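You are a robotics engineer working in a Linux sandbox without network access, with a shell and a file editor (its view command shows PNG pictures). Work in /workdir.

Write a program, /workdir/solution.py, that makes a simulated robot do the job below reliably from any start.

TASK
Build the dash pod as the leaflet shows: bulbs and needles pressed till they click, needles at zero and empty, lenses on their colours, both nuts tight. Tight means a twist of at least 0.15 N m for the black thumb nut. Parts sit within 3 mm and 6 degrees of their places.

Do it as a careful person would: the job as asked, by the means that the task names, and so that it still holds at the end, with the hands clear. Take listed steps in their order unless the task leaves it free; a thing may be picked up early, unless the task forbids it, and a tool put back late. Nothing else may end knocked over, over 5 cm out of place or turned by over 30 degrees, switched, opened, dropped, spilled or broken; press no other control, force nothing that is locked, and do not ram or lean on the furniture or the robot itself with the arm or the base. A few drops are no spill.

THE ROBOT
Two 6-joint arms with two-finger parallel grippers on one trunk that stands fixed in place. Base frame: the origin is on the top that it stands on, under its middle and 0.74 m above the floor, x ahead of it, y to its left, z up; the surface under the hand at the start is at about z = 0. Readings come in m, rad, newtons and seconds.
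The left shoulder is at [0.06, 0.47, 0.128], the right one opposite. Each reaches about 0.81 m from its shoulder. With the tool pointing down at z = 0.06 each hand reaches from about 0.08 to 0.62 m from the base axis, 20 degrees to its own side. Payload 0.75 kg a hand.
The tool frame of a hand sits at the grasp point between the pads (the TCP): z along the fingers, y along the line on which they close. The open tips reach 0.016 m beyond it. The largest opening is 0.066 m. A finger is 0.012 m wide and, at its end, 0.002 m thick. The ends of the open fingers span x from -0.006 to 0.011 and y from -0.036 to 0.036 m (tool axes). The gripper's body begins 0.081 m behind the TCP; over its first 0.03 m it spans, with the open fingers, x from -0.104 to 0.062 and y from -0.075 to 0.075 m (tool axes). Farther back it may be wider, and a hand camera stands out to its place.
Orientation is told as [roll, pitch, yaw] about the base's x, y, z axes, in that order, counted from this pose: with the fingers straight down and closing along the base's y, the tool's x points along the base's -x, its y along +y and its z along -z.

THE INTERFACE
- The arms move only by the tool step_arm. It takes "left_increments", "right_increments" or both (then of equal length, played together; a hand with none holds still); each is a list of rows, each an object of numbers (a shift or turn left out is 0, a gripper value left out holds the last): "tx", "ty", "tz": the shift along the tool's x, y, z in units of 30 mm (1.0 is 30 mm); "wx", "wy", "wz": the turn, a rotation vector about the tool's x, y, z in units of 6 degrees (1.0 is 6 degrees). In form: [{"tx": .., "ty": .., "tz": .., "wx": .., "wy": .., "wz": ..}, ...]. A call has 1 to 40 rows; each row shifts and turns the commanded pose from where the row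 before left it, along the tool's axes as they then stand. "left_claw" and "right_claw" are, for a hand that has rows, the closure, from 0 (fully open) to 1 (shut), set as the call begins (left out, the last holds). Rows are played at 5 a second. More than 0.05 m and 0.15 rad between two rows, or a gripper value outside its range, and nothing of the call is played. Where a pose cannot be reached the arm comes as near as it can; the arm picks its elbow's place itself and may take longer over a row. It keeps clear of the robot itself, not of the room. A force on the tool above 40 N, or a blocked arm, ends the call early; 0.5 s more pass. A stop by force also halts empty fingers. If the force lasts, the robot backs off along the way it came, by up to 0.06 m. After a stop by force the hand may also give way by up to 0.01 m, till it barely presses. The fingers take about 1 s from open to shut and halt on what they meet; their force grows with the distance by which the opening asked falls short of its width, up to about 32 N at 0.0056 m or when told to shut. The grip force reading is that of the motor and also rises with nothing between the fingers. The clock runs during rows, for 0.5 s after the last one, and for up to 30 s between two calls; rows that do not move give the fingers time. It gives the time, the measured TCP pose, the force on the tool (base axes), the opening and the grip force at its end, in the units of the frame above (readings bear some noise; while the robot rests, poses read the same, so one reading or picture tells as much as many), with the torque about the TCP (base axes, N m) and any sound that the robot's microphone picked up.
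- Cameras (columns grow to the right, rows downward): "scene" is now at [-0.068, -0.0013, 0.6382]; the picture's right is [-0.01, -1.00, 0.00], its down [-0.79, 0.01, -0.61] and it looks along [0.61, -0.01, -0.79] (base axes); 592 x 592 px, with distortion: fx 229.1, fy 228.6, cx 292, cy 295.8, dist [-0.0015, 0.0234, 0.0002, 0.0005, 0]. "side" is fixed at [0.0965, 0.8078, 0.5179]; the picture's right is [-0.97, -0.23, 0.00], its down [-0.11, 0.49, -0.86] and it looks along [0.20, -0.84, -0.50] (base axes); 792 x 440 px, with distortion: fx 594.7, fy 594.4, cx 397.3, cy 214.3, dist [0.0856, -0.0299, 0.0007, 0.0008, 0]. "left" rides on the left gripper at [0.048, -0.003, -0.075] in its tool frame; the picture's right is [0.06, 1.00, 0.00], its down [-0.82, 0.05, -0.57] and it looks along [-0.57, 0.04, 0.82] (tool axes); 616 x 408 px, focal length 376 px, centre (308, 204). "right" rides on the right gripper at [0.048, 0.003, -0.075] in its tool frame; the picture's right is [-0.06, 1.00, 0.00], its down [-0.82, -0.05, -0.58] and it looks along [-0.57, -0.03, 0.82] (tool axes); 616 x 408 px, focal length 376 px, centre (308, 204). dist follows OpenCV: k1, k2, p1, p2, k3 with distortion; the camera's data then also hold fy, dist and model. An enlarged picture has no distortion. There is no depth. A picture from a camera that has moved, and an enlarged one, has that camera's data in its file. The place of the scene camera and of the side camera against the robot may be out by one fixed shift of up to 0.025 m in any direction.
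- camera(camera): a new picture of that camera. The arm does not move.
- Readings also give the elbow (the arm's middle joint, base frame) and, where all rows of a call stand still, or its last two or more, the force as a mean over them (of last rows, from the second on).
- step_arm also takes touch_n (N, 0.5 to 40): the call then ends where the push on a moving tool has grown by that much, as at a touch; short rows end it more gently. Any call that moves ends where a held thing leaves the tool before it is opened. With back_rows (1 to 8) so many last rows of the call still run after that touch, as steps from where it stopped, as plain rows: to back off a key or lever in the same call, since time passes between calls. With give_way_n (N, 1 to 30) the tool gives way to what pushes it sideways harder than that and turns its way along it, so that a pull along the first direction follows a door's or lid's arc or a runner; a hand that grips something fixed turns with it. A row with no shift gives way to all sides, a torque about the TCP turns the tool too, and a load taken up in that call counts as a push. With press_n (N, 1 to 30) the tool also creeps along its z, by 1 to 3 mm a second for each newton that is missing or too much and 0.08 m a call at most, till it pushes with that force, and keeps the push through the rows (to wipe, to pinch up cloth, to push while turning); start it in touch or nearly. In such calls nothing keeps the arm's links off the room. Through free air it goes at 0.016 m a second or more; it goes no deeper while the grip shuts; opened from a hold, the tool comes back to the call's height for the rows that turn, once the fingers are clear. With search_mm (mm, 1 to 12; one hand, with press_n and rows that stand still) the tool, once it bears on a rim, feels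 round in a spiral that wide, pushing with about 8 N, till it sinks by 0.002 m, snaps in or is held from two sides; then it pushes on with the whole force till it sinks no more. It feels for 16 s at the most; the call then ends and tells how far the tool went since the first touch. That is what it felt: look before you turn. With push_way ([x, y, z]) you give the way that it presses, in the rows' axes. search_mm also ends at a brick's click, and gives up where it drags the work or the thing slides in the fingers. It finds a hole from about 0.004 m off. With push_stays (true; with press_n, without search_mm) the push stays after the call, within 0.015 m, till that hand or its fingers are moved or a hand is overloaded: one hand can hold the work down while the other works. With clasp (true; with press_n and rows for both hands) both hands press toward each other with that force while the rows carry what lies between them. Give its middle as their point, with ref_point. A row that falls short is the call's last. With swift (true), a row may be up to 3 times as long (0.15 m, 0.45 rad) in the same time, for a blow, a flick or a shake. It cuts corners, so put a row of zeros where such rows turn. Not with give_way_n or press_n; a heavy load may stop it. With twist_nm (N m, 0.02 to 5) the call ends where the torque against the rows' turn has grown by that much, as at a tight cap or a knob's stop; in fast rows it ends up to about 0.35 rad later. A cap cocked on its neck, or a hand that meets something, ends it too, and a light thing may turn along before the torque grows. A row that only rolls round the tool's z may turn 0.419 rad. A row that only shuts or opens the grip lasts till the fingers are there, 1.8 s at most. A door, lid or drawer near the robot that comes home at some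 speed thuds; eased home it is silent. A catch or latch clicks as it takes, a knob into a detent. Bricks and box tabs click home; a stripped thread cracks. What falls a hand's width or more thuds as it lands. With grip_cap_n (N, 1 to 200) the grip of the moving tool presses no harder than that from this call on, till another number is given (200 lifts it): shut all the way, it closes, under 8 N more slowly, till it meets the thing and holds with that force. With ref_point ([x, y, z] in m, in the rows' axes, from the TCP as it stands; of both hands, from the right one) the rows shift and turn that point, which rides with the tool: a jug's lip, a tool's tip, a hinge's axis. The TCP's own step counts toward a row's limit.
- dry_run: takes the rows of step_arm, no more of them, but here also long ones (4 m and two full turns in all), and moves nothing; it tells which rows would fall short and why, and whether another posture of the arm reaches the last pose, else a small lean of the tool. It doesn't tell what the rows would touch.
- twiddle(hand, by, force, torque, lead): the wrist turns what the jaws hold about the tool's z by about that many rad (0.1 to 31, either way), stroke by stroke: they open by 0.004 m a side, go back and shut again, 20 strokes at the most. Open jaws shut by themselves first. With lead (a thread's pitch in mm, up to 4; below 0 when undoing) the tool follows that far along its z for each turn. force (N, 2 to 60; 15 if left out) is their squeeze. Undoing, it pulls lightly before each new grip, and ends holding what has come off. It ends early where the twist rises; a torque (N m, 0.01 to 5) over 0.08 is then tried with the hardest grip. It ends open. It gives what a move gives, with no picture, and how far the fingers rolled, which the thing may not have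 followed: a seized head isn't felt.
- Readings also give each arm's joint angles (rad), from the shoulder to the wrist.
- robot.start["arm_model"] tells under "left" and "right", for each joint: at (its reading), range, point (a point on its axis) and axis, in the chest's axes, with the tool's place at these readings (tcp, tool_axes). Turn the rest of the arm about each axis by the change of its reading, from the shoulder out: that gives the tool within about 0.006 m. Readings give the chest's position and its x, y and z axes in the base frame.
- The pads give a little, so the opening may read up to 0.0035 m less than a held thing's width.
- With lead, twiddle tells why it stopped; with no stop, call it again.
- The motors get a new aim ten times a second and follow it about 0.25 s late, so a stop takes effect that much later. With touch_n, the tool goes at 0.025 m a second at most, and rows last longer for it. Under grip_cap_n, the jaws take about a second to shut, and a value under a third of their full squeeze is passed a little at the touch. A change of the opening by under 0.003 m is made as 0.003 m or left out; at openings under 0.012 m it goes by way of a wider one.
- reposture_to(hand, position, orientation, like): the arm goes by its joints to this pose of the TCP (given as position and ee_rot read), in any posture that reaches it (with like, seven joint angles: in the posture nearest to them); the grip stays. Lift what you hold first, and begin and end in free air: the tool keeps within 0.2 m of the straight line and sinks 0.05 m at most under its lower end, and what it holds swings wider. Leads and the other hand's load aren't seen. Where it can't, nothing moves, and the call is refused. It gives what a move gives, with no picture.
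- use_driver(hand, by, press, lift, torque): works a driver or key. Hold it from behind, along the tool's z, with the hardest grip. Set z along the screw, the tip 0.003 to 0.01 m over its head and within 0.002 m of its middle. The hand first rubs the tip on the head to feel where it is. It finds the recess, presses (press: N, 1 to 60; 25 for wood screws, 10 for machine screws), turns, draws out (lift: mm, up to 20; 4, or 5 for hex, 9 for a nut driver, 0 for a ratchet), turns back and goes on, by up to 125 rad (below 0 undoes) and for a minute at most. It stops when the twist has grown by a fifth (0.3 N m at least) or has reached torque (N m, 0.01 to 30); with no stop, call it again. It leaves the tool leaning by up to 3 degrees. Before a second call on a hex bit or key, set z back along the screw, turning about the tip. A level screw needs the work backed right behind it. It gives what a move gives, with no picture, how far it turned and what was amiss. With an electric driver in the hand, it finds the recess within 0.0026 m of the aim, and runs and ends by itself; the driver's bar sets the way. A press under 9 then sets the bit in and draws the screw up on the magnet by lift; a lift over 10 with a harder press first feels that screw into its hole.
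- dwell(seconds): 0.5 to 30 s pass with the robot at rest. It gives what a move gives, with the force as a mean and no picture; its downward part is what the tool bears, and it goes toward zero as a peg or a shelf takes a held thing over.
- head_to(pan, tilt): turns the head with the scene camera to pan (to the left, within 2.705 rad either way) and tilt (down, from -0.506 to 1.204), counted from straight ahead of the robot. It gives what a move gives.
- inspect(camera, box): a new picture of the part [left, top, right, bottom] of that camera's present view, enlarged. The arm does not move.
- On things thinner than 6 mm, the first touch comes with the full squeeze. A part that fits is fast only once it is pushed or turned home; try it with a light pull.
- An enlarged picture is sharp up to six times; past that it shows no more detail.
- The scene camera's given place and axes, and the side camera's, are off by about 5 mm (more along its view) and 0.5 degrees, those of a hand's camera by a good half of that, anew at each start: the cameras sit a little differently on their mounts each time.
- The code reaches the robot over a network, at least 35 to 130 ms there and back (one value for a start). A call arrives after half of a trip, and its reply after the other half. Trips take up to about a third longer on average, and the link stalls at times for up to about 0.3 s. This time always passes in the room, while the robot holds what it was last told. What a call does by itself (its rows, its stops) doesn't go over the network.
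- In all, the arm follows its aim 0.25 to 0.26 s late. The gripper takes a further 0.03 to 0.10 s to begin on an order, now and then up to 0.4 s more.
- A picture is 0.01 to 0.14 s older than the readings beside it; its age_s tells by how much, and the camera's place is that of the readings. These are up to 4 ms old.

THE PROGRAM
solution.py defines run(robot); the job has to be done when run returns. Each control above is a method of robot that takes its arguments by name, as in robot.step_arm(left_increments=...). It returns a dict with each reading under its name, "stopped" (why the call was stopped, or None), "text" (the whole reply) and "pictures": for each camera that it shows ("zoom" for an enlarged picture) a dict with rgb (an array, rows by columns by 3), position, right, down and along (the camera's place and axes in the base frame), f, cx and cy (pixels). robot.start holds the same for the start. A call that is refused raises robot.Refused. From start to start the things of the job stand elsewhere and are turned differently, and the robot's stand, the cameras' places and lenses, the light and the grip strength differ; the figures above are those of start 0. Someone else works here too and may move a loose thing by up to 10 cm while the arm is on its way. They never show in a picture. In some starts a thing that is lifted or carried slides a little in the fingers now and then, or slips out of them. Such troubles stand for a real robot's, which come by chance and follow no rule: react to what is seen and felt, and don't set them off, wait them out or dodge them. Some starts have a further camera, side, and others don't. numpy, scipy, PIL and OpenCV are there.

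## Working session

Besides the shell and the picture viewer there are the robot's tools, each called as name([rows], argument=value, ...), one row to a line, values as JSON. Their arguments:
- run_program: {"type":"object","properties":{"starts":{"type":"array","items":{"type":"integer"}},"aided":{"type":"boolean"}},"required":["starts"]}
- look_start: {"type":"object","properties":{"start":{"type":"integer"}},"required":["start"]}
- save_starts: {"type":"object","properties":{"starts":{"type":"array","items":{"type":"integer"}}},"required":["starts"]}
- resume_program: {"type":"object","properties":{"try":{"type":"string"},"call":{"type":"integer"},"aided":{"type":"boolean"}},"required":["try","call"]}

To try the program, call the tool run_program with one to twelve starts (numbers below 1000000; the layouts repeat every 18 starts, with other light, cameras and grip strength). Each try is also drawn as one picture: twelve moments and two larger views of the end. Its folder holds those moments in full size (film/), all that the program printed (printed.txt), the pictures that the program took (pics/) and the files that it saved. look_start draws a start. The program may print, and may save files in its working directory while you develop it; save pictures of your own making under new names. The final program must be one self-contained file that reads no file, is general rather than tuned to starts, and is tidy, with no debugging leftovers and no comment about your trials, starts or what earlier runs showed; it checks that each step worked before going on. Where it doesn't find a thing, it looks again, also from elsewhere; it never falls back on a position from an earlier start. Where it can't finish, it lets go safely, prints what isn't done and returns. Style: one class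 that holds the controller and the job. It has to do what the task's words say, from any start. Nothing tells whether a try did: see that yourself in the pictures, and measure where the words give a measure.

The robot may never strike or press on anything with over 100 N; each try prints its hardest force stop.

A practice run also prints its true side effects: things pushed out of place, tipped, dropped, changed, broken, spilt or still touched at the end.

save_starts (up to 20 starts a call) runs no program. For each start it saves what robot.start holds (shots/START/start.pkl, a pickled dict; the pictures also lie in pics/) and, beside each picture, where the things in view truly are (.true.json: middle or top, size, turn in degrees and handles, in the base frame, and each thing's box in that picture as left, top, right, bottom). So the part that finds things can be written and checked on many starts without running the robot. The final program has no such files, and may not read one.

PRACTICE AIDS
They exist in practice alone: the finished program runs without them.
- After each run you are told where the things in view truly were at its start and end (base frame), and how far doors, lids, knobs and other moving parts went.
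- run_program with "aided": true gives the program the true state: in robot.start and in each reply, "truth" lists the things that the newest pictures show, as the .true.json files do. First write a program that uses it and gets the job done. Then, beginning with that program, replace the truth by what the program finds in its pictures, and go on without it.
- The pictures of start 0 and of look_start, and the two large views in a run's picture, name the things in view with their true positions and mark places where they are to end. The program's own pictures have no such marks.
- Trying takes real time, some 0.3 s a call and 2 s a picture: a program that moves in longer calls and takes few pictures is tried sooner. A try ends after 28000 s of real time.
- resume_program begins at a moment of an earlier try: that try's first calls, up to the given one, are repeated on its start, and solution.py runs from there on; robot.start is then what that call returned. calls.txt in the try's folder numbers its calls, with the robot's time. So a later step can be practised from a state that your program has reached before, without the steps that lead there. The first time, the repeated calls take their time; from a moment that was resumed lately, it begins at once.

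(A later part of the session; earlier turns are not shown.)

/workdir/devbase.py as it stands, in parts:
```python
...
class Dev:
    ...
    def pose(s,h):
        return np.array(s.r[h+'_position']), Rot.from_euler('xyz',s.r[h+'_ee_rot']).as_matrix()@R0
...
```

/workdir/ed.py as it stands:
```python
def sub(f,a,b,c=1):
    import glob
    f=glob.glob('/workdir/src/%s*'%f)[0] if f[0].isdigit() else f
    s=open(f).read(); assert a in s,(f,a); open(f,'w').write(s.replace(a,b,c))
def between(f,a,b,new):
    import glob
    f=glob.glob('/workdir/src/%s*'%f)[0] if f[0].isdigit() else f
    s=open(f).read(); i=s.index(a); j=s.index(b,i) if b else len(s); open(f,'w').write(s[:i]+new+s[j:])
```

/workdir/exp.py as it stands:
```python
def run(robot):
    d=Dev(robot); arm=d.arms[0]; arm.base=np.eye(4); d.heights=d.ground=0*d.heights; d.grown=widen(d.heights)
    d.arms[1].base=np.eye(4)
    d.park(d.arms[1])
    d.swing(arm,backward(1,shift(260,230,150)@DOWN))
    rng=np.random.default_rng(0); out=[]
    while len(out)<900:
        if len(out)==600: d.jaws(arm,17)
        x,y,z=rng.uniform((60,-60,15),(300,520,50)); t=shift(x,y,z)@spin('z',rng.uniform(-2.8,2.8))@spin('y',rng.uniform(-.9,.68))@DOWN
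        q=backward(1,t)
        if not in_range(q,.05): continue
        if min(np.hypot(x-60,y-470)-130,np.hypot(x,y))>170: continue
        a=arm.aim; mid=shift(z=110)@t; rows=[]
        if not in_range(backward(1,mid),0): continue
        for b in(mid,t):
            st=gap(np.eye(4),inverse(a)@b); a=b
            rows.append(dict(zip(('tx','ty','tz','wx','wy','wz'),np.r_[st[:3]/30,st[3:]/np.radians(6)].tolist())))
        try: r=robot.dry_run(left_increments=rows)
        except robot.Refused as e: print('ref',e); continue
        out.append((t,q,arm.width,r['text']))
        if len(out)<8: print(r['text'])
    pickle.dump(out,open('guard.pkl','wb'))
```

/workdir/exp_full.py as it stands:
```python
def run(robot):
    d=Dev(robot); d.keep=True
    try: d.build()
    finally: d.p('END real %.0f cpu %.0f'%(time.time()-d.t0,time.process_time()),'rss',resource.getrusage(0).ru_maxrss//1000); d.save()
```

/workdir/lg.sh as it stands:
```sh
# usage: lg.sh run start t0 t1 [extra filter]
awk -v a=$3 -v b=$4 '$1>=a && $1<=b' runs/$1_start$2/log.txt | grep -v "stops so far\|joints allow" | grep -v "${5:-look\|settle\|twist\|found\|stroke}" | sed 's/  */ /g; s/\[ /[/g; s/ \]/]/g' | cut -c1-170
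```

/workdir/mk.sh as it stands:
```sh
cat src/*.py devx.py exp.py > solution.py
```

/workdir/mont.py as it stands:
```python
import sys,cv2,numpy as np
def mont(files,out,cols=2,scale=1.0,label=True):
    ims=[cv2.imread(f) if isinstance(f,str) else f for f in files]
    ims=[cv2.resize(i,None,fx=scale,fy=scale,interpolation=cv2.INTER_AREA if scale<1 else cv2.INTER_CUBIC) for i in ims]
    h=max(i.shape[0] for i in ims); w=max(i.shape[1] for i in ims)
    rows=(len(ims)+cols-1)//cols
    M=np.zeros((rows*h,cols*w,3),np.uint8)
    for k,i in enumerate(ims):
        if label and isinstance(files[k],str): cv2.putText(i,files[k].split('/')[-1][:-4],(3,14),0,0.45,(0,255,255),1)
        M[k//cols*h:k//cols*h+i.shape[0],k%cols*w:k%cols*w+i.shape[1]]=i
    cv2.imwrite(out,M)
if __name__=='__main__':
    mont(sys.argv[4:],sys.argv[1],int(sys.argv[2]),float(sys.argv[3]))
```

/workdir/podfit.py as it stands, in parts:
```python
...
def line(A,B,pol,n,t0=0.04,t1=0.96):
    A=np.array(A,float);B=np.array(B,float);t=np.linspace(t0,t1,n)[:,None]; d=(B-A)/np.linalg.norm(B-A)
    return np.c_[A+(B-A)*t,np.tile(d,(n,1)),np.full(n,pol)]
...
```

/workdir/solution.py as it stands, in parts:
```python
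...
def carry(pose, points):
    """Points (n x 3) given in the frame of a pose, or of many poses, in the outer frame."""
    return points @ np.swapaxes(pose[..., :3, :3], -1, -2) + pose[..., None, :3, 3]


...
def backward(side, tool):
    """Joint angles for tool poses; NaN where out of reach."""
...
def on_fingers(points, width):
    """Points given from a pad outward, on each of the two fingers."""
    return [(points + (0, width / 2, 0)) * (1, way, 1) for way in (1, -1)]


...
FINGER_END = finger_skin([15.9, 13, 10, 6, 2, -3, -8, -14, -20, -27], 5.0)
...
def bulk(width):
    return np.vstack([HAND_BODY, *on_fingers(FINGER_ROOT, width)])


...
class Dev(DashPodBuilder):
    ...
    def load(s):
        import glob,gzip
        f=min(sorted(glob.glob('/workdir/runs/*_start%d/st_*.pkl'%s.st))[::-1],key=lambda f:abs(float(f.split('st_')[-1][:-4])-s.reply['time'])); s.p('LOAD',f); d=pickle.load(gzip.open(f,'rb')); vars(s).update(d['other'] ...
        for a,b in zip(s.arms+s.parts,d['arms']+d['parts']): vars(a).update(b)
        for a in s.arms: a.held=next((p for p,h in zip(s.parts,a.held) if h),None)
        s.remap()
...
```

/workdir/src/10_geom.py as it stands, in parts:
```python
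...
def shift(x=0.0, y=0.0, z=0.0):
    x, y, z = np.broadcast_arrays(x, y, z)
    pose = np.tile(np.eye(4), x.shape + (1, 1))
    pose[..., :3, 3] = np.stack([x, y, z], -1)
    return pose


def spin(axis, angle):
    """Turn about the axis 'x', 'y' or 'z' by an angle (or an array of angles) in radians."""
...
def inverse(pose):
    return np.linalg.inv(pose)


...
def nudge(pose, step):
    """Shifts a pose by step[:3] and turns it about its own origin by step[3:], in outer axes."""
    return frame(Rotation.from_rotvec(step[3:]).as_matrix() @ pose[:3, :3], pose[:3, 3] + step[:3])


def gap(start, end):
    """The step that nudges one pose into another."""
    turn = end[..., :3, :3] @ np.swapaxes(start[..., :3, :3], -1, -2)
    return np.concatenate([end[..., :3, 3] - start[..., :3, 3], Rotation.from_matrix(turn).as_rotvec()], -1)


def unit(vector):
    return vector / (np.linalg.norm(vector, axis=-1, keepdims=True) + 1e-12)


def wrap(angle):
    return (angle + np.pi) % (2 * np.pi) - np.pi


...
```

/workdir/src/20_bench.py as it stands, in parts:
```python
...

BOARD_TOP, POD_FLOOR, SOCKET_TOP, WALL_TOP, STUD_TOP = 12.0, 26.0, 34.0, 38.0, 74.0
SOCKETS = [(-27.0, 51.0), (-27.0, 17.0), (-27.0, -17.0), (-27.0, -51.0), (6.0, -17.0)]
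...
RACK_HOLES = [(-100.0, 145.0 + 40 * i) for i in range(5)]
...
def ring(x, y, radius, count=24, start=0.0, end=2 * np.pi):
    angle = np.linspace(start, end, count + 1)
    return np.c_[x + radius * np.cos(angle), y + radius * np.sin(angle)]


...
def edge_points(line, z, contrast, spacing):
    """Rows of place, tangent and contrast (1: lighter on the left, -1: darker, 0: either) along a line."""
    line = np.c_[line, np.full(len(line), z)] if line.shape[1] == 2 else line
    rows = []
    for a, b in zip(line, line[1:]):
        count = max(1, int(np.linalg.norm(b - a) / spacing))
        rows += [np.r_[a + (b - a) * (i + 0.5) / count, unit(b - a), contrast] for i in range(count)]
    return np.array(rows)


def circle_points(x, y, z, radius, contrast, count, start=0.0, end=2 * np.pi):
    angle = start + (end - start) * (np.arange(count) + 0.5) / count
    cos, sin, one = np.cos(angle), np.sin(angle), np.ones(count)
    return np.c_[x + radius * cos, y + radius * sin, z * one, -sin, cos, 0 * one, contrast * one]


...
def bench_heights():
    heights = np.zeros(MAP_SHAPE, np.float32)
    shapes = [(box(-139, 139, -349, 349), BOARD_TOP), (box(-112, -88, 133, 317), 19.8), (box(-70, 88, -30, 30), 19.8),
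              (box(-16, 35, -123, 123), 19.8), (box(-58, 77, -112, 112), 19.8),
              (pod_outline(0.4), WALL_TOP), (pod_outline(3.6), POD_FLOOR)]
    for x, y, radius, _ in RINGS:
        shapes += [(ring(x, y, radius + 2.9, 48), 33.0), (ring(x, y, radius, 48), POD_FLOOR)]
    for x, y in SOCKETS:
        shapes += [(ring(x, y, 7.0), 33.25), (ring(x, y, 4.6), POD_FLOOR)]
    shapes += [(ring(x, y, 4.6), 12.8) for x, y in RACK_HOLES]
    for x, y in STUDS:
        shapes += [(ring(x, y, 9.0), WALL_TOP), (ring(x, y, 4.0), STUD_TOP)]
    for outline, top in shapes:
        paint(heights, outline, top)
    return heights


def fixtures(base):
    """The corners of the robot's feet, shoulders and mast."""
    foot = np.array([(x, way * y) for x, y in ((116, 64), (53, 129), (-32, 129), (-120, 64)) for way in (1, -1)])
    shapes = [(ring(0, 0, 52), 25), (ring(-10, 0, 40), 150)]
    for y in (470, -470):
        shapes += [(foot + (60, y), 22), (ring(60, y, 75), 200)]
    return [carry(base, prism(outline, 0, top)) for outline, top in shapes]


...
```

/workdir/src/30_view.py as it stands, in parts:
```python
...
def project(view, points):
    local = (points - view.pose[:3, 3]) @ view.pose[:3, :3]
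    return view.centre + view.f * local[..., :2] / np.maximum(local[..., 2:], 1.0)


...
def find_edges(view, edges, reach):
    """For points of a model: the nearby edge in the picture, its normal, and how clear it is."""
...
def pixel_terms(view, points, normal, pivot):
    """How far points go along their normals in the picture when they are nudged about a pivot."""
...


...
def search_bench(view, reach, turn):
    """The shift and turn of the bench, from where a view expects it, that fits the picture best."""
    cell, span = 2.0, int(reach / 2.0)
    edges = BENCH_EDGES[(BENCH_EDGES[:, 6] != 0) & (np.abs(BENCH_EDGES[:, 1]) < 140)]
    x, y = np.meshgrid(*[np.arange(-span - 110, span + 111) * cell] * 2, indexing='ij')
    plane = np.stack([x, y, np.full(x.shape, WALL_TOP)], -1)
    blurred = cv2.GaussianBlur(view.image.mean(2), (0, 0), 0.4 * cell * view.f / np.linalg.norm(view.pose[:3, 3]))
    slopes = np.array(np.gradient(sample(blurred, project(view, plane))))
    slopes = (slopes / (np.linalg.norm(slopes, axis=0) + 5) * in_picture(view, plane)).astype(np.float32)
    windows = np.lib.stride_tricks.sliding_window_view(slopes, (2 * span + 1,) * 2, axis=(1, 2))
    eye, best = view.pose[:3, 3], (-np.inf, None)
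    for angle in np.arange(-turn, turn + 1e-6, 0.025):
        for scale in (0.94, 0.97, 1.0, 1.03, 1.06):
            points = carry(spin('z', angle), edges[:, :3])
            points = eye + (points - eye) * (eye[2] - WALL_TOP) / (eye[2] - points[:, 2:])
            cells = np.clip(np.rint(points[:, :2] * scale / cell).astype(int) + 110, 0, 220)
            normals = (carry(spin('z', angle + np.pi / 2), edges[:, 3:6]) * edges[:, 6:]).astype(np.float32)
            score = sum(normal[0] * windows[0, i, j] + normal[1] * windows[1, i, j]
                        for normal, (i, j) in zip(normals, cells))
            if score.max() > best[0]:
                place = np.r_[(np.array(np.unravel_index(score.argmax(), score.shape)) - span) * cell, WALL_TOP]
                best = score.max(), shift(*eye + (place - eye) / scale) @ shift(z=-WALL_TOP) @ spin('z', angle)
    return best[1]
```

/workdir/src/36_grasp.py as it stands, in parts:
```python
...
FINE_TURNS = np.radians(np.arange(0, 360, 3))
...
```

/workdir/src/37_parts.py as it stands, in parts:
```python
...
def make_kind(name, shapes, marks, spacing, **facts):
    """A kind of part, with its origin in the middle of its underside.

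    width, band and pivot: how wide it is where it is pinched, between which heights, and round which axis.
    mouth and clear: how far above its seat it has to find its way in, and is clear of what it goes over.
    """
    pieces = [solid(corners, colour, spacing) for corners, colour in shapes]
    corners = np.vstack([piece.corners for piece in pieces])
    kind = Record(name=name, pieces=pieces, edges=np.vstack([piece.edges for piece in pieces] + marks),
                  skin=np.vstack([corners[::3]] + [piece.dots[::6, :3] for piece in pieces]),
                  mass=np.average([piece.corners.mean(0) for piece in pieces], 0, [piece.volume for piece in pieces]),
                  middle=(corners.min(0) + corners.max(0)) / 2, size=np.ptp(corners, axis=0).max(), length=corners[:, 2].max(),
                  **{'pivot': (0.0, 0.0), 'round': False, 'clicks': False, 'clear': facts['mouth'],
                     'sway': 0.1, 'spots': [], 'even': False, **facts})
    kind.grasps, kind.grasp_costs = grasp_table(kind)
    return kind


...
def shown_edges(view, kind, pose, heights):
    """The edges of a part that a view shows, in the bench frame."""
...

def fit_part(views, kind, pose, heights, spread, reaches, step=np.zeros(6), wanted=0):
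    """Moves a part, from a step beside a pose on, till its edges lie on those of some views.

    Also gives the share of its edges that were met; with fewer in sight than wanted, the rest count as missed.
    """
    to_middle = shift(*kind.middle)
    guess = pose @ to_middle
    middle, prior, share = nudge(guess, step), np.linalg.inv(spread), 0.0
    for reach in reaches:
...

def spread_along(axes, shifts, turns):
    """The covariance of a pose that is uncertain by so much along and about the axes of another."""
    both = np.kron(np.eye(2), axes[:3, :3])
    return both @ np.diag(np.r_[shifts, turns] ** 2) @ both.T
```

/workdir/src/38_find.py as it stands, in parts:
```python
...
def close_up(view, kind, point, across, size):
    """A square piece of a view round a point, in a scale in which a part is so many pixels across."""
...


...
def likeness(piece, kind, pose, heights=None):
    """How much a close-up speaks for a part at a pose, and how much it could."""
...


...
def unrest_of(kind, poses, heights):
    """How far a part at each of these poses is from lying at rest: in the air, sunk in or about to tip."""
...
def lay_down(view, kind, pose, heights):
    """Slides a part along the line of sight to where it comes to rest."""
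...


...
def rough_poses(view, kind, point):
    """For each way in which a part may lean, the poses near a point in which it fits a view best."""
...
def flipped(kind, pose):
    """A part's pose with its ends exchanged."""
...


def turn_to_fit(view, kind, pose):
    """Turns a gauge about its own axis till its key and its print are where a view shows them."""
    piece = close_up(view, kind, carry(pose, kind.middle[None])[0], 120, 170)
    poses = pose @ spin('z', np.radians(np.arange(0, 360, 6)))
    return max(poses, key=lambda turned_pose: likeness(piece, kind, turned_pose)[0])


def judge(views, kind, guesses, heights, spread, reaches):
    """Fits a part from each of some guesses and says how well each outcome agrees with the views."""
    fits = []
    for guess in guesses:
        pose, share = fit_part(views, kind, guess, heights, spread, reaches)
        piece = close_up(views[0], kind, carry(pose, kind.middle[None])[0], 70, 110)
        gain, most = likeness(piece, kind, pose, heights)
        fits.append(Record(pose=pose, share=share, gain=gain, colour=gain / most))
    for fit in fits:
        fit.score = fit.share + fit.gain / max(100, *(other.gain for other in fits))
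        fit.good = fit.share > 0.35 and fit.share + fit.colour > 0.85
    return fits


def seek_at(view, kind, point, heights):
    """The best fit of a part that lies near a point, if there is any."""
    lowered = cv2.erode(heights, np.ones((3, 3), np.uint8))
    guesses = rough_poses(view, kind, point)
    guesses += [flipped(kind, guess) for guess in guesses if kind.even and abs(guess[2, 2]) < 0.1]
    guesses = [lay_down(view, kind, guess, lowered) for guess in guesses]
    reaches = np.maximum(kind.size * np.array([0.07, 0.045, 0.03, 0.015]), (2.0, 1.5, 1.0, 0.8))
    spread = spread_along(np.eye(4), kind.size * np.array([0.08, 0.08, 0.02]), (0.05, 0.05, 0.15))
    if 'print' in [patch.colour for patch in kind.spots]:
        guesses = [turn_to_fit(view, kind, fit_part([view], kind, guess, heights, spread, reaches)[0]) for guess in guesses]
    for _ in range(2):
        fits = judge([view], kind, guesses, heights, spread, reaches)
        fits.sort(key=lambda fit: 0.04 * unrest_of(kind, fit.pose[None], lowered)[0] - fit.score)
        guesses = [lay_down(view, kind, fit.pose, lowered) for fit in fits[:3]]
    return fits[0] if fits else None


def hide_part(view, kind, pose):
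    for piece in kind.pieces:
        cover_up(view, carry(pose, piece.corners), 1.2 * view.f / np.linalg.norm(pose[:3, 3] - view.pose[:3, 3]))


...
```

View /workdir/tmp/m.png

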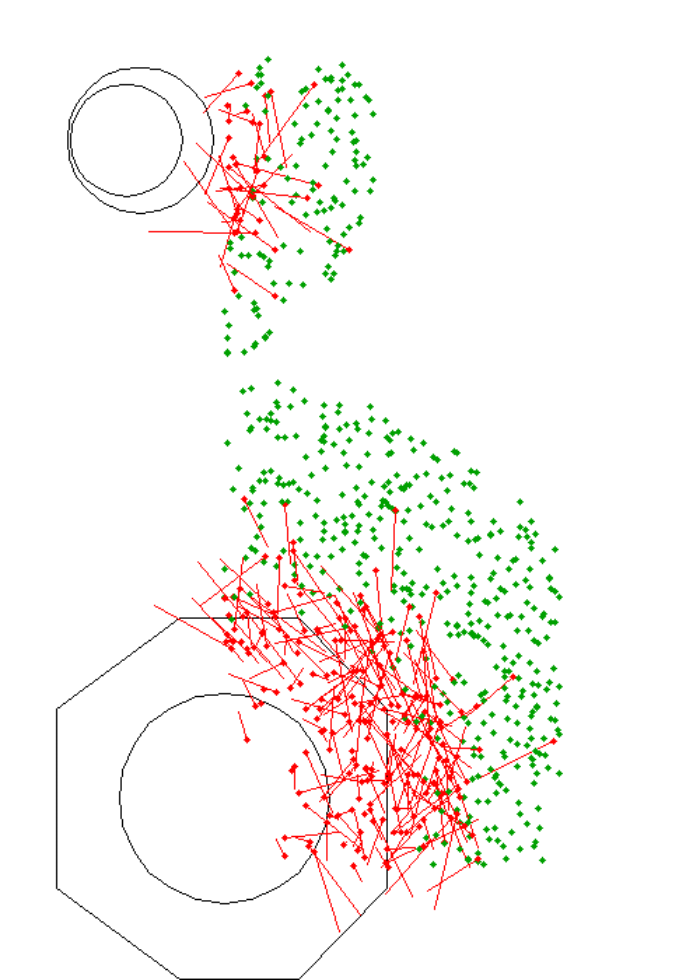

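```bash
cd /workdir && cat > t2.py <<'EOF'
import pickle,numpy as np,itertools
from solution import *
C,Y,W,Q=pickle.load(open('tmp/guard.pkl','rb'))
P=np.array([carry(c,np.vstack([bulk(w),*on_fingers(FINGER_END[::3],w)])) for c,w in zip(C,W)])
near=C[:,1,3]>200
r=np.hypot(P[...,0]-60,P[...,1]-470); z=P[...,2]
res=[]
for R1,h1,R2,h2 in itertools.product((130,140,150,160),(30,40,50,60,70),(80,90,100,110,120,130),(120,160,200,250,400)):
    f=(((r<R1)&(z<h1))|((r<R2)&(z<h2))).any(1)
    res.append(((~f&(Y>0)&near).sum(),(f&(Y==0)&near).sum(),R1,h1,R2,h2))
res.sort(key=lambda a:a[0]*6+a[1]); print(near.sum(),(near&(Y>0)).sum()); [print([int(x) for x in a]) for a in res[:6]]
_,_,R1,h1,R2,h2=res[0]; f=(((r<R1)&(z<h1))|((r<R2)&(z<h2))).any(1)
for i in np.flatnonzero(~f&(Y>0)&near): print(C[i,:3,3].round(),Y[i],backward(1,C[i]).round(2),r[i].min().round())
r=np.hypot(P[...,0],P[...,1])
res=[]
for R1,h1,R2 in itertools.product((60,70,80),(30,40,50),(30,40,50,60,70,80,90)):
    f=(((r<R1)&(z<h1))|((r<R2))).any(1)
    res.append(((~f&(Y>0)&~near).sum(),(f&(Y==0)&~near).sum(),R1,h1,R2))
res.sort(key=lambda a:a[0]*6+a[1]); print((~near).sum(),(~near&(Y>0)).sum()); [print([int(x) for x in a]) for a in res[:4]]
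EOF
python t2.py
```

```text
599 198
[3, 63, 130, 50, 100, 250]
[3, 63, 130, 50, 100, 400]
[4, 61, 130, 50, 100, 200]
[2, 73, 130, 60, 100, 250]
[2, 73, 130, 60, 100, 400]
[5, 57, 130, 40, 100, 250]
[211. 459.  71.] 50.0 [-0.5  -0.15  2.5   0.43  1.4  -2.67] 101.0
[191. 416. 100.] 52.0 [-0.05 -0.28  2.44  0.31  1.5  -2.67] 101.0
[ 67. 349. 100.] 70.0 [ 1.48 -0.3   2.43  0.02  1.54  0.03] 103.0
173 35
[0, 18, 60, 50, 30]
[0, 21, 70, 50, 30]
[0, 26, 60, 50, 40]
[0, 28, 70, 50, 40]
```

```bash
cd /workdir && sh lg.sh 029 66 285 318 | head -12; sh lg.sh 029 57 110 170 'look\|settle' | grep -v "found.*\(lens\|nut\|needle\|gauge\|speedo\|cover\)";  sh lg.sh 029 57 325 425 | grep -v "found.*\(lens\|nut\|needle\|gauge\|speedo\|cover\)"
```

```text
286 press 11 [-0.42 1.39 1.52 0.35 -0. 0.14] [0.2 0.9 17.9]
287 REPLY {'heard': 'snap'}
287 press 16 [-0.21 0.63 0.82 0.19 0.11 -0.15] [-1.8 -4.7 21.5]
299 seat #30 bulb share 0.70 ['0.74'] [105, 96] moved [0. 0. 0.2 -0.1 -0.6 -0.2] at [6.2 -17. 27.2] err [0. 0. 0.4] tilt 1/0 yaw -0/119.0
299 DONE bulb [0.04 0.03 0.19 -0.13 -0.62 -0.17] real 306 cpu 18
299 ===== bulb
299 grasp bulb left lean 45 cost 8.6 
306 refit #31 bulb share 0.89 [0, 99] moved [-0. -0.3 -0.2 -0.2 -0.9 -0.3] at [-60.2 151.7 17.7] err [0. -0.1 -0.2] tilt 90/90 yaw -75/75.0
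309 refit #32 bulb share 0.72 [0, 96] moved [0.3 0.1 -0.1 0. 0.3 0.4] at [-59.8 152. 17.6] err [0.4 0. -0.3] tilt 90/90 yaw -25/75.0
315 closed [-0.01 -0.64 -0.06 0.06 -0.16 -0.41] w 10.2 F [-0.61 -0.09 4.32]
317 grip #33 bulb share 0.97 [0, 39] moved [-0.5 0.2 0.3 0.1 0.6 -0.1] at [-60.1 154. 47.8] err [-0.9 0.1 0.] tilt 89/90 yaw -27/75.0
113 grasp bulb left lean -20 cost 3.9 
130 refit #17 bulb share 0.46 [0, 129] moved [0.1 1.3 -0.1 -0.7 1.4 1.9] at [-90.9 196.5 21.8] err [2.7 4.1 4.1] tilt 53/0 yaw 48/-90.0 BAD
134 refit #18 bulb share 0.39 [0, 99] moved [-0.2 0.2 -0.1 0.1 0.2 0.6] at [-91.2 196.8 21.6] err [2.6 4.3 3.9] tilt 53/0 yaw 49/-90.0 BAD
134 TROUBLE the bulb is not where it was
145 found #27 bulb [-135.1 174.82 18.01] lean 90 share 0.76 col 0.79
145 found #28 bulb [-125.9 117.39 18.] lean 89 share 0.74 col 0.79
145 found #29 bulb [-148.82 224.13 6.1] lean 89 share 0.67 col 0.77
145 found #30 bulb [-94. 337.27 18.] lean 90 share 0.69 col 0.67
145 found #31 bulb [-97.31 187.77 29.19] lean 55 share 0.55 col 0.59
145 ===== bulb
145 grasp bulb left lean -20 cost 3.9 
163 refit #35 bulb share 0.46 [0, 127] moved [0.5 0.7 -0. -1.4 0.3 -2.3] at [-89.7 195.3 21.9] err [3.2 3.5 4.2] tilt 53/0 yaw 46/-90.0 BAD
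166 refit #36 bulb share 0.38 [0, 112] moved [-0.2 0.8 -0.4 2.6 -0.2 4.] at [-90.4 196.9 21.9] err [3. 4.3 3.8] tilt 56/0 yaw 47/-90.0 BAD
166 TROUBLE the bulb is not where it was
336 ===== bulb
336 grasp bulb left lean 38 cost 4.3 
352 refit #141 bulb share 0.74 [0, 95] moved [-0.8 -1.1 -0.5 -12.5 11. 2.2] at [-93.7 192.7 19.1] err [1.7 1.8 3.7] tilt 38/0 yaw 51/-90.0 BAD
352 grasp bulb left lean 10 cost 3.8 
356 refit #142 bulb share 0.62 [0, 92] moved [-1. -0.4 -0. 0.2 1.4 3.7] at [-95.3 192.6 19.] err [0.7 1.4 3.7] tilt 38/0 yaw 55/-90.0 BAD
359 refit #143 bulb share 0.64 [0, 91] moved [-0. 0.1 -0.1 1.8 0.3 1.4] at [-95.5 193.1 19.1] err [0.7 1.4 3.6] tilt 39/0 yaw 55/-90.0 BAD
365 closed [-0.12 -0.12 -0.42 0.13 -0.1 -0.2] w 10.4 F [-0.14 1.83 1.88]
366 grip #144 bulb share 0.67 [0, 43] moved [0.6 1. 1. 12. -7.8 -0.7] at [-94.2 198.4 50.3] err [1.7 2. 4.5] tilt 54/0 yaw 54/-89.0 BAD
375 grip #145 bulb share 0.70 [0, 41] moved [-0.1 -0. -0. 0.1 1. -0.1] at [-26. -52. 58.1] err [-5.8 -0.1 1.3] tilt 1/54 yaw 180/49.0 BAD
377 grip #146 bulb share 0.72 [0, 31] moved [-0.2 0. -0.3 -0.1 1.9 0.] at [-25.6 -52.2 43.8] err [-5.2 -0.2 1.] tilt 2/55 yaw -180/50.0 BAD
381 peck [-1.49 0.75 -2.39 -0.37 0.29 -0.07] [0. 0. 0.] [0. 0. 0.] [-0.5 -0.2 2.]
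384 pushed 3 [2.11 -1.02 1.42 0.03 -0.6 -0.01] w 10.4 F [2.9 -5.8 10.3]
385 pushed 7 [2.24 -1. 1.39 -0.01 -0.57 -0.24] w 10.4 F [0.4 0.3 11.8]
386 pushed 11 [2.25 -1.03 1.41 -0.11 -0.56 -0.22] w 10.4 F [2.2 -0.4 13.6]
399 seat #147 bulb share 0.43 ['-0.30'] [105, 87] moved [-0.8 -0.5 -0.7 0. -0.8 0.6] at [-27.6 -51.5 26.3] err [-14.8 2.5 3.5] tilt 1/59 yaw 1/49.0 BAD
399 TROUBLE the bulb is not in its seat
399 seat #148 bulb share 0.27 ['-0.45'] [105] moved [-0.7 0.6 -1.9 -0.2 -0.3 -0.] at [-27.6 -50.4 25.1] err [-14.7 3.6 2.3] tilt 0/59 yaw -0/49.0 BAD
399 ===== bulb
399 grasp bulb left lean -52 cost 6.8 
416 refit #164 bulb share 0.72 [198, 157] moved [0.3 0.3 -0.6 0.5 0. 0.1] at [-130.3 106.5 17.1] err [0.4 0.7 -0.6] tilt 89/90 yaw -103/-23.0
419 refit #165 bulb share 0.58 [180, 156] moved [-0.4 0. -0.1 -1.2 0.6 -0.2] at [-130.8 106.5 17.3] err [0. 0.7 -0.8] tilt 90/90 yaw 1/-23.0
425 closed [-0. -1.09 -0.16 0.02 -0.42 -0.16] w 10.1 F [0.56 -0.64 3.27]
```

```bash
cd /workdir && python mont.py tmp/m.png 3 1 runs/029_start66/ov/0{32,33,34,35}.jpg runs/029_start57/ov/{031,035,036,141,143,144,146,147}.jpg
```

```text
(no output)
```

View /workdir/tmp/m.png

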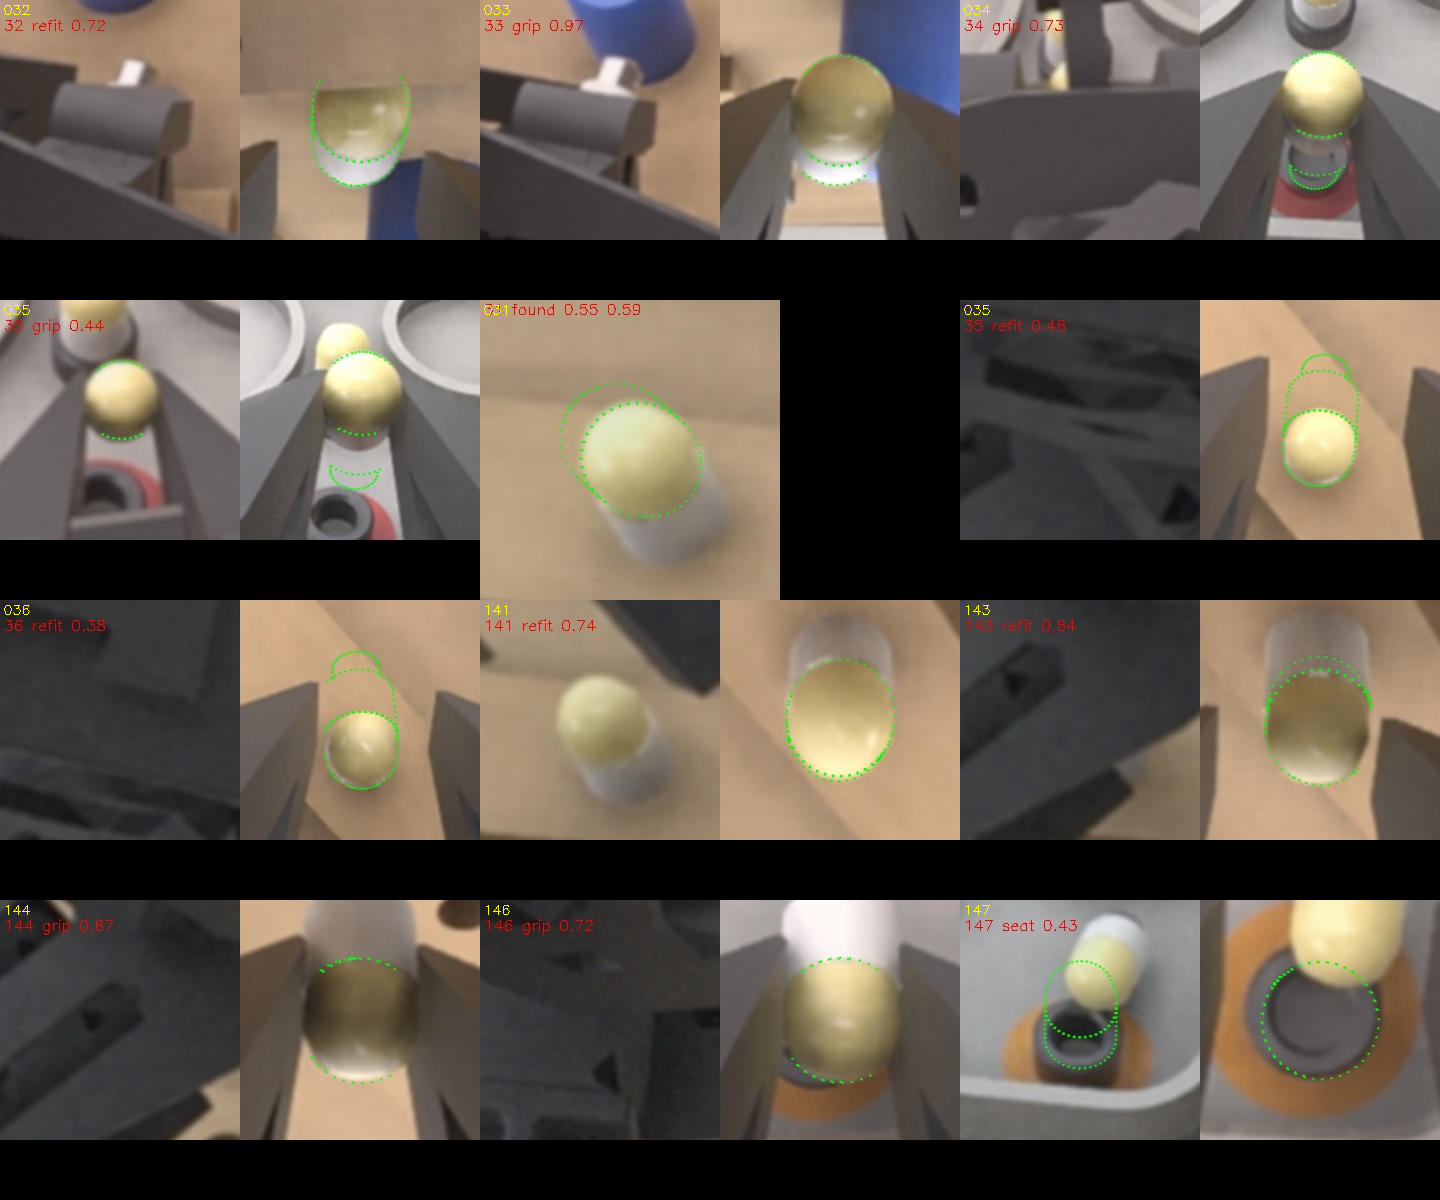

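```bash
cd /workdir && cat > an.py <<'EOF'
import sys,re,glob,numpy as np
num=lambda s:np.array([float(x) for x in s.split()])
for d in sorted(glob.glob('runs/%s_start*'%sys.argv[1])):
    print('==',d)
    for l in open(d+'/log.txt'):
        m=re.match(r'(\d+) (grip|refit|seat) #(\d+) (.*?) share ([\d.]+).*moved \[(.*?)\].*err \[(.*?)\] tilt (\d+)/(\d+) yaw (\S+)/(\S+)',l)
        if not m: continue
        mv,e=num(m[6]),num(m[7]); name=m[4]; dt=int(m[8])-int(m[9]); off={'short needle':160,'long needle':225,'fuel gauge':0,'speedometer':180,'cover':90}.get(name)
        dy=0 if off is None or int(m[9])>20 else (float(m[10])-float(m[11])-off+180)%360-180
        if name=='long needle' and int(m[9])<20: dy=(float(m[10])-float(m[11])-225+180)%360-180
        if m[2] in sys.argv[2].split(',') and (np.linalg.norm(mv[:3])>2 or np.abs(mv[3:]).max()>7 or np.linalg.norm(e)>2.5+('needle' in name) or abs(dt)>5 or abs(dy)>4):
            print(m[1],m[2],'#'+m[3],name,m[5],'mv',mv,'err',e,'tilt',m[8],m[9],'dyaw %.0f'%dy)
EOF
python an.py 029 grip | grep -v "long needle" | cut -c1-150
```

```text
== runs/029_start56
508 grip #54 bulb 0.57 mv [-0.   0.   0.1  0.  -0.3 -0. ] err [-1.  -0.4  2.4] tilt 1 1 dyaw 0
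== runs/029_start57
366 grip #144 bulb 0.67 mv [ 0.6  1.   1.  12.  -7.8 -0.7] err [1.7 2.  4.5] tilt 54 0 dyaw 0
375 grip #145 bulb 0.70 mv [-0.1 -0.  -0.   0.1  1.  -0.1] err [-5.8 -0.1  1.3] tilt 1 54 dyaw 0
377 grip #146 bulb 0.72 mv [-0.2  0.  -0.3 -0.1  1.9  0. ] err [-5.2 -0.2  1. ] tilt 2 55 dyaw 0
621 grip #188 bulb 0.60 mv [ 2.1  0.1 -0.8  0.3  0.1 -0. ] err [ 1.   0.2 -0. ] tilt 1 1 dyaw 0
== runs/029_start64
138 grip #19 bulb 0.81 mv [0.1 0.  0.3 1.2 6.4 0.1] err [-0.8 -0.3  0.7] tilt 82 90 dyaw 0
146 grip #20 bulb 0.81 mv [ 0.1  0.  -0.1 -0.2 -0.2 -0.1] err [-0.6  0.2  2.7] tilt 0 7 dyaw 0
147 grip #21 bulb 0.79 mv [-0.1  0.1 -0.1 -0.1  0.1  0.3] err [-0.9  0.1  3.3] tilt 0 7 dyaw 0
405 grip #85 bulb 0.76 mv [ 0.   0.1 -0.1 -0.2 -0.4  0.1] err [-1.2  0.4  1. ] tilt 0 7 dyaw 0
706 grip #111 orange lens 0.94 mv [-0.1  0.1 -2.6  0.1 -0.2 -0.2] err [-0.5  0.3 -0.5] tilt 0 0 dyaw 0
1024 grip #149 short needle 0.47 mv [-0.1 -0.1 -0.1  0.1  0.   0.4] err [ 3.2  0.4 -0.5] tilt 0 1 dyaw -19
1026 grip #150 short needle 0.61 mv [-0.1  0.3  0.7 -0.6  0.2  1.6] err [2.7 0.3 0. ] tilt 1 1 dyaw -18
== runs/029_start66
324 grip #34 bulb 0.73 mv [-2.  -0.  -0.9  0.1 25.2 -0.9] err [-2.  -0.5 -0.7] tilt 25 1 dyaw 0
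327 grip #35 bulb 0.44 mv [-1.2 -0.1  0.7  0.2  2.5 -0.1] err [-3.5  0.4 -0.6] tilt 2 25 dyaw 0
367 grip #37 bulb 0.81 mv [ 0.2 -0.1  0.3  0.2  7.  -0.1] err [-0.9 -0.4  1. ] tilt 74 90 dyaw 0
375 grip #38 bulb 0.71 mv [ 1.1 -0.3  0.3  3.7 14.7 -0.2] err [-0.3  0.4  0.8] tilt 15 17 dyaw 0
494 grip #52 bulb 0.75 mv [-0.3  4.2  1.   2.3  0.  -1. ] err [-0.  -0.4  1.1] tilt 90 89 dyaw 0
== runs/029_start67
270 grip #36 bulb 0.56 mv [ 1.9 -0.  -0.7  0.   2.7  0.1] err [ 1.6 -0.2 -0.9] tilt 3 0 dyaw 0
381 grip #44 bulb 0.97 mv [  1.7   0.    0.7  -0.2 -15.1  -1. ] err [1.3 0.  1.6] tilt 15 1 dyaw 0
384 grip #45 bulb 0.70 mv [-2.8  0.1 -0.1 -0.1  0.7  0.2] err [-1.2 -0.4  0.4] tilt 1 16 dyaw 0
```

```bash
cd /workdir && cp exp_full.py exp.py && cat > t.py <<'EOF'
from ed import *
sub('20','''"""Rows of place, tangent and contrast (1: lighter on the left, -1: darker, 0: either) along a line."""''','''"""Rows of middle, run and contrast (1: lighter on the left, -1: darker, 0: either) for the bits of a line."""''')
sub('20','unit(b - a), contrast]','(b - a) / count, contrast]')
sub('20','''    cos, sin, one = np.cos(angle), np.sin(angle), np.ones(count)
    return np.c_[x + radius * cos, y + radius * sin, z * one, -sin, cos, 0 * one, contrast * one]''','''    cos, sin, one, bit = radius * np.cos(angle), radius * np.sin(angle), np.ones(count), (end - start) / count
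    return np.c_[x + cos, y + sin, z * one, -sin * bit, cos * bit, 0 * one, contrast * one]''')
sub('30','''np.pi / 2), edges[:, 3:6]) * edges''','''np.pi / 2), unit(edges[:, 3:6])) * edges''')
sub('20','''    shapes = [(ring(0, 0, 52), 25), (ring(-10, 0, 40), 150)]''','''    shapes = [(ring(0, 0, 56), 48), (ring(-10, 0, 40), 150)]''')
sub('20','''[(foot + (60, y), 22), (ring(60, y, 75), 200)]''','''[(foot + (60, y), 52), (ring(60, y, 97), 250)]''')
sub('20','''"""The corners of the robot's feet, shoulders and mast."""''','''"""The corners of the robot's feet, shoulders and mast, with the berth that its arms give them."""''')
between('37','def fit_part','def spread_along','''def fit_part(views, kind, pose, heights, spread, reaches, step=np.zeros(6)):
    """Moves a part, from a step beside a pose on, till its edges lie on those of some views.

    Gives the pose, the length of edge in sight and the share of it that was met: in all, and in the last view.
    """
    to_middle = shift(*kind.middle)
    guess = pose @ to_middle
    middle, prior = nudge(guess, step), np.linalg.inv(spread)
    for reach in reaches:
        sets, met, seen = [], np.zeros(len(views)), np.full(len(views), 1e-6)
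        for i, view in enumerate(views):
            edges = shown_edges(view, kind, middle @ inverse(to_middle), heights)
            pixels = max(1.5, reach * view.f / np.linalg.norm(middle[:3, 3] - view.pose[:3, 3]))
            if len(edges) >= 12:
                runs = np.linalg.norm(np.cross(edges[:, 3:6], unit(edges[:, :3] - view.pose[:3, 3])), axis=1)
                sets.append((i, carry(inverse(middle), edges[:, :3]), runs, pixels, *find_edges(view, edges, pixels)))
        for _ in range(3):
            information, pull = prior, prior @ gap(middle, guess)
            for i, local, runs, pixels, found, normal, clear in sets:
                points = carry(middle, local)
                miss = ((found - project(views[i], points)) * normal).sum(1)
                weight = 0.6 * runs / kind.spacing * clear / (1 + (miss / (0.3 * pixels)) ** 2) ** 2
                terms = pixel_terms(views[i], points, normal, middle[:3, 3])
                information, pull = information + terms.T @ (terms * weight[:, None]), pull + terms.T @ (weight * miss)
                met[i], seen[i] = (runs * clear * (np.abs(miss) < 0.5 * pixels)).sum(), runs.sum()
            middle = nudge(middle, np.linalg.solve(information, pull))
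    miss = gap(guess, middle)
    return Record(pose=middle @ inverse(to_middle), seen=seen.sum(), share=met.sum() / seen.sum(), last=met[-1] / seen[-1],
                  surprise=np.sqrt(miss @ prior @ miss))


''')
sub('37',"kind = Record(name=name, pieces=pieces,","kind = Record(name=name, spacing=spacing, pieces=pieces,")
between('38','def judge','def hide_part','''def judge(views, kind, guesses, heights, spread, reaches):
    """Fits a part from each of some guesses and says how well each outcome agrees with the views."""
    fits = [fit_part(views, kind, guess, heights, spread, reaches) for guess in guesses]
    for fit in fits:
        piece = close_up(views[0], kind, carry(fit.pose, kind.middle[None])[0], 70, 110)
        fit.gain, most = likeness(piece, kind, fit.pose, heights)
        fit.colour = fit.gain / most
        fit.good = fit.share > 0.35 and fit.share + fit.colour > 0.85
    for fit in fits:
        fit.score = (1.6 * (fit.share - 0.4) * fit.seen / max(other.seen for other in fits)
                     + fit.gain / max(100, *(other.gain for other in fits)))
    return fits


def seek_at(views, kind, point, heights):
    """The best fit of a part that lies near a point, if there is any."""
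    view, lowered = views[0], cv2.erode(heights, np.ones((3, 3), np.uint8))
    guesses = rough_poses(view, kind, point)
    guesses += [flipped(kind, guess) for guess in guesses if kind.even and abs(guess[2, 2]) < 0.1]
    guesses = [lay_down(view, kind, guess, lowered) for guess in guesses]
    guesses += [shift(x, y, RACK_FLOOR) for x, y in RACK_HOLES if kind.name == 'bulb' and np.hypot(x - point[0], y - point[1]) < 20]
    reaches = np.maximum(kind.size * np.array([0.07, 0.045, 0.03, 0.015]), (2.0, 1.5, 1.0, 0.8))
    spread = spread_along(np.eye(4), kind.size * np.array([0.08, 0.08, 0.02]), (0.05, 0.05, 0.15))
    if 'print' in [patch.colour for patch in kind.spots]:
        guesses = [turn_to_fit([view], kind, fit_part([view], kind, guess, heights, spread, reaches).pose) for guess in guesses]
    for _ in range(2):
        fits = judge(views, kind, guesses, heights, spread, reaches)
        fits.sort(key=lambda fit: 0.06 * unrest_of(kind, fit.pose[None], lowered)[0] - fit.score)
        guesses = [lay_down(view, kind, fit.pose, lowered) for fit in fits[:3]]
    return fits[0] if fits else None


''')
between('38','def turn_to_fit','def judge','''def turn_to_fit(views, kind, pose):
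    """Turns a gauge or a needle about its own axis till its colours are where some views show them."""
    pieces = [close_up(view, kind, pose[:3, 3], 100, 200) for view in views]
    poses = pose @ spin('z', FINE_TURNS[np.abs(wrap(FINE_TURNS)).argsort()])
    return max(poses, key=lambda turned_pose: sum(likeness(piece, kind, turned_pose)[0] for piece in pieces))


''')
sub('38','seek_at(view, kind, point, heights)\n        if','seek_at([view], kind, point, heights)\n        if')
sub('20','BOARD_TOP, POD_FLOOR, SOCKET_TOP, WALL_TOP, STUD_TOP = 12.0, 26.0','BOARD_TOP, RACK_FLOOR, POD_FLOOR, SOCKET_TOP, WALL_TOP, STUD_TOP = 12.0, 12.8, 26.0')
sub('20','(ring(x, y, 4.6), 12.8)','(ring(x, y, 4.6), RACK_FLOOR)')
EOF
python t.py && sh mk.sh && cat ft.py pn.py | head -60 && python ft.py
```

```text
from pn import *
import sys
ims=[]
for s in [int(a) for a in sys.argv[1:]] or STARTS:
    v,tr,b=pano(s); R=ref(s); v.white=floor_colour(v); t0=time.time()
    L=find_leaflet(v); H=surroundings(b,L); hide_fixtures(v,b,L); cover_up(v,prism(box(-59,78,-113,113),12,40),1)
    parts=parts_list(); kinds={p.kind.name:p.kind for p in parts}; msg=[]
    for n in sorted(kinds,key=lambda n:-kinds[n].size):
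        k=kinds[n]; c=sum(p.kind is k for p in parts); t1=time.time(); fits=seek(v,k,H,c); M=shift(*k.middle)
        if len(fits)<c: print('  MISSING',s,n)
        for f in fits:
            r=min((r for r in R if r[0]==n),key=lambda r:np.linalg.norm(gap(r[1]@M,f.pose@M)[:3])); d=gap(r[1]@M,f.pose@M)
            ang=np.degrees(np.arccos(np.clip(r[1][:3,2]@f.pose[:3,2],-1,1))) if k.round else np.degrees(np.linalg.norm(d[3:]))
            bad=np.linalg.norm(d[:3])>(1.5 if r[3]%90==0 else 7) or ang>5
            if bad or f.share+f.colour<1.05: print(' ',s,n,'BAD' if bad else '',d[:3],'%.0f deg share %.2f (%.2f) colour %.2f'%(ang,f.share,r[2],f.colour),'tilt',r[3],'%.0f'%np.degrees(np.arccos(f.pose[2,2])))
            if bad: im=overlay(v,k,f.pose,H,200); cv2.putText(im,'%d %s'%(s,n),(3,14),0,.5,(0,0,255),1); ims.append(im)
        for f in fits: hide_part(v,k,f.pose)
        msg.append('%s %.1f'%(n[:6],time.time()-t1))
    print(s,'%.1fs'%(time.time()-t0),L[:2,3],*(msg if s==18 else []))
if ims: cv2.imwrite('tmp/a.png',np.vstack([np.hstack((ims+[ims[0]*0]*7)[i:i+7]) for i in range(0,len(ims),7)]))
import glob,pickle
exec(''.join(open(f).read() for f in sorted(glob.glob('/workdir/src/*.py')))+open('/workdir/devx.py').read())
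from mont import mont
def pano(s):
    d=pickle.load(open('/workdir/pano/%d.pkl'%s,'rb')); v=Record(**d['view']); v.covered|=cv2.dilate(np.uint8(v.image.max(2)==0),np.ones((9,9),np.uint8)); v.image=v.image.astype(np.float32); return v,d['truth'],d['base']
STARTS=sorted(int(f.split('/')[-1][:-4]) for f in glob.glob('/workdir/pano/*.pkl'))
NAME={'dash bulb':'bulb','black thumb nut':'nut','dash pod cover':'cover'}
def nm(t): return NAME.get(t['name'],t['name'].replace(' lamp',''))
def ground_point(v,px,z):
    r=v.pose[:3,:3]@np.r_[(np.array(px)-v.centre)/v.f,1]; return v.pose[:3,3]+r*(z-v.pose[2,3])/r[2]
def ref(s):
    f='/workdir/tmp/ref%d.pkl'%s
    if os.path.exists(f): return pickle.load(open(f,'rb'))
    v,tr,b=pano(s); out=[]; K={p.kind.name:p for p in parts_list()}
    for t in tr:
        p=K[nm(t)]; k=p.kind; R=frame(p.seat[:3,:3],(0,0,0))
        if not t['tilt']:
            c=carry(R,np.vstack([q.corners for q in k.pieces]))
            P=shift(*t['c'])@spin('z',np.radians(t['yaw']+90))@shift(*-(c.min(0)+c.max(0))/2)@R
        else:
            o=[]
            for az in range(0,360,20) if t['tilt']<178 else [0]:
              for yaw in ([0] if k.round else [az2-az for az2 in (t['yaw']+90+np.degrees(np.arctan2(R[1,0],R[0,0])),)] if t['tilt']<60 else range(0,360,10)):
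                P=shift(*t['c'])@spin('z',np.radians(az))@spin('y',np.radians(t['tilt']))@spin('z',np.radians(yaw))@shift(*-k.middle)
                o.append(fit_part([v],k,P,BENCH_HEIGHTS,spread_along(np.eye(4),(2,2,.5),(.03,.03,.2)),(3,2,1.5,1))[::-1])
            P=max(o,key=lambda a:a[0])[1]
        P,sh=fit_part([v],k,P,BENCH_HEIGHTS,spread_along(np.eye(4),(1,1,.3),(.01,.01,.03)),(1.5,1,.8))
        out.append((k.name,P,sh,t['tilt']))
    pickle.dump(out,open(f,'wb')); return out
  18 fuel gauge BAD [-0.11 -0.01 -0.23] 11 deg share 0.88 (0.72) colour 0.80 tilt 26 27
18 8.3s [176.  66.] cover 0.4 speedo 0.5 fuel g 0.6 long n 1.0 orange 0.2 red le 0.2 blue l 0.3 green  0.3 bulb 3.0 nut 0.5 short  0.5
19 7.0s [176.  42.]
21 8.8s [173.  -6.]
23 8.3s [167. -18.]
28 7.0s [164.   0.]
29 7.7s [170.   6.]
30 9.2s [173. -18.]
  31 bulb  [-0.02 -0.03 -0.01] 1 deg share 0.73 (0.71) colour 0.30 tilt 0 1
31 8.7s [167.  18.]
  35 fuel gauge BAD [-1.38 -1.28  1.9 ] 6 deg share 0.90 (0.83) colour 0.81 tilt 22 23
35 7.4s [179.  48.]
```

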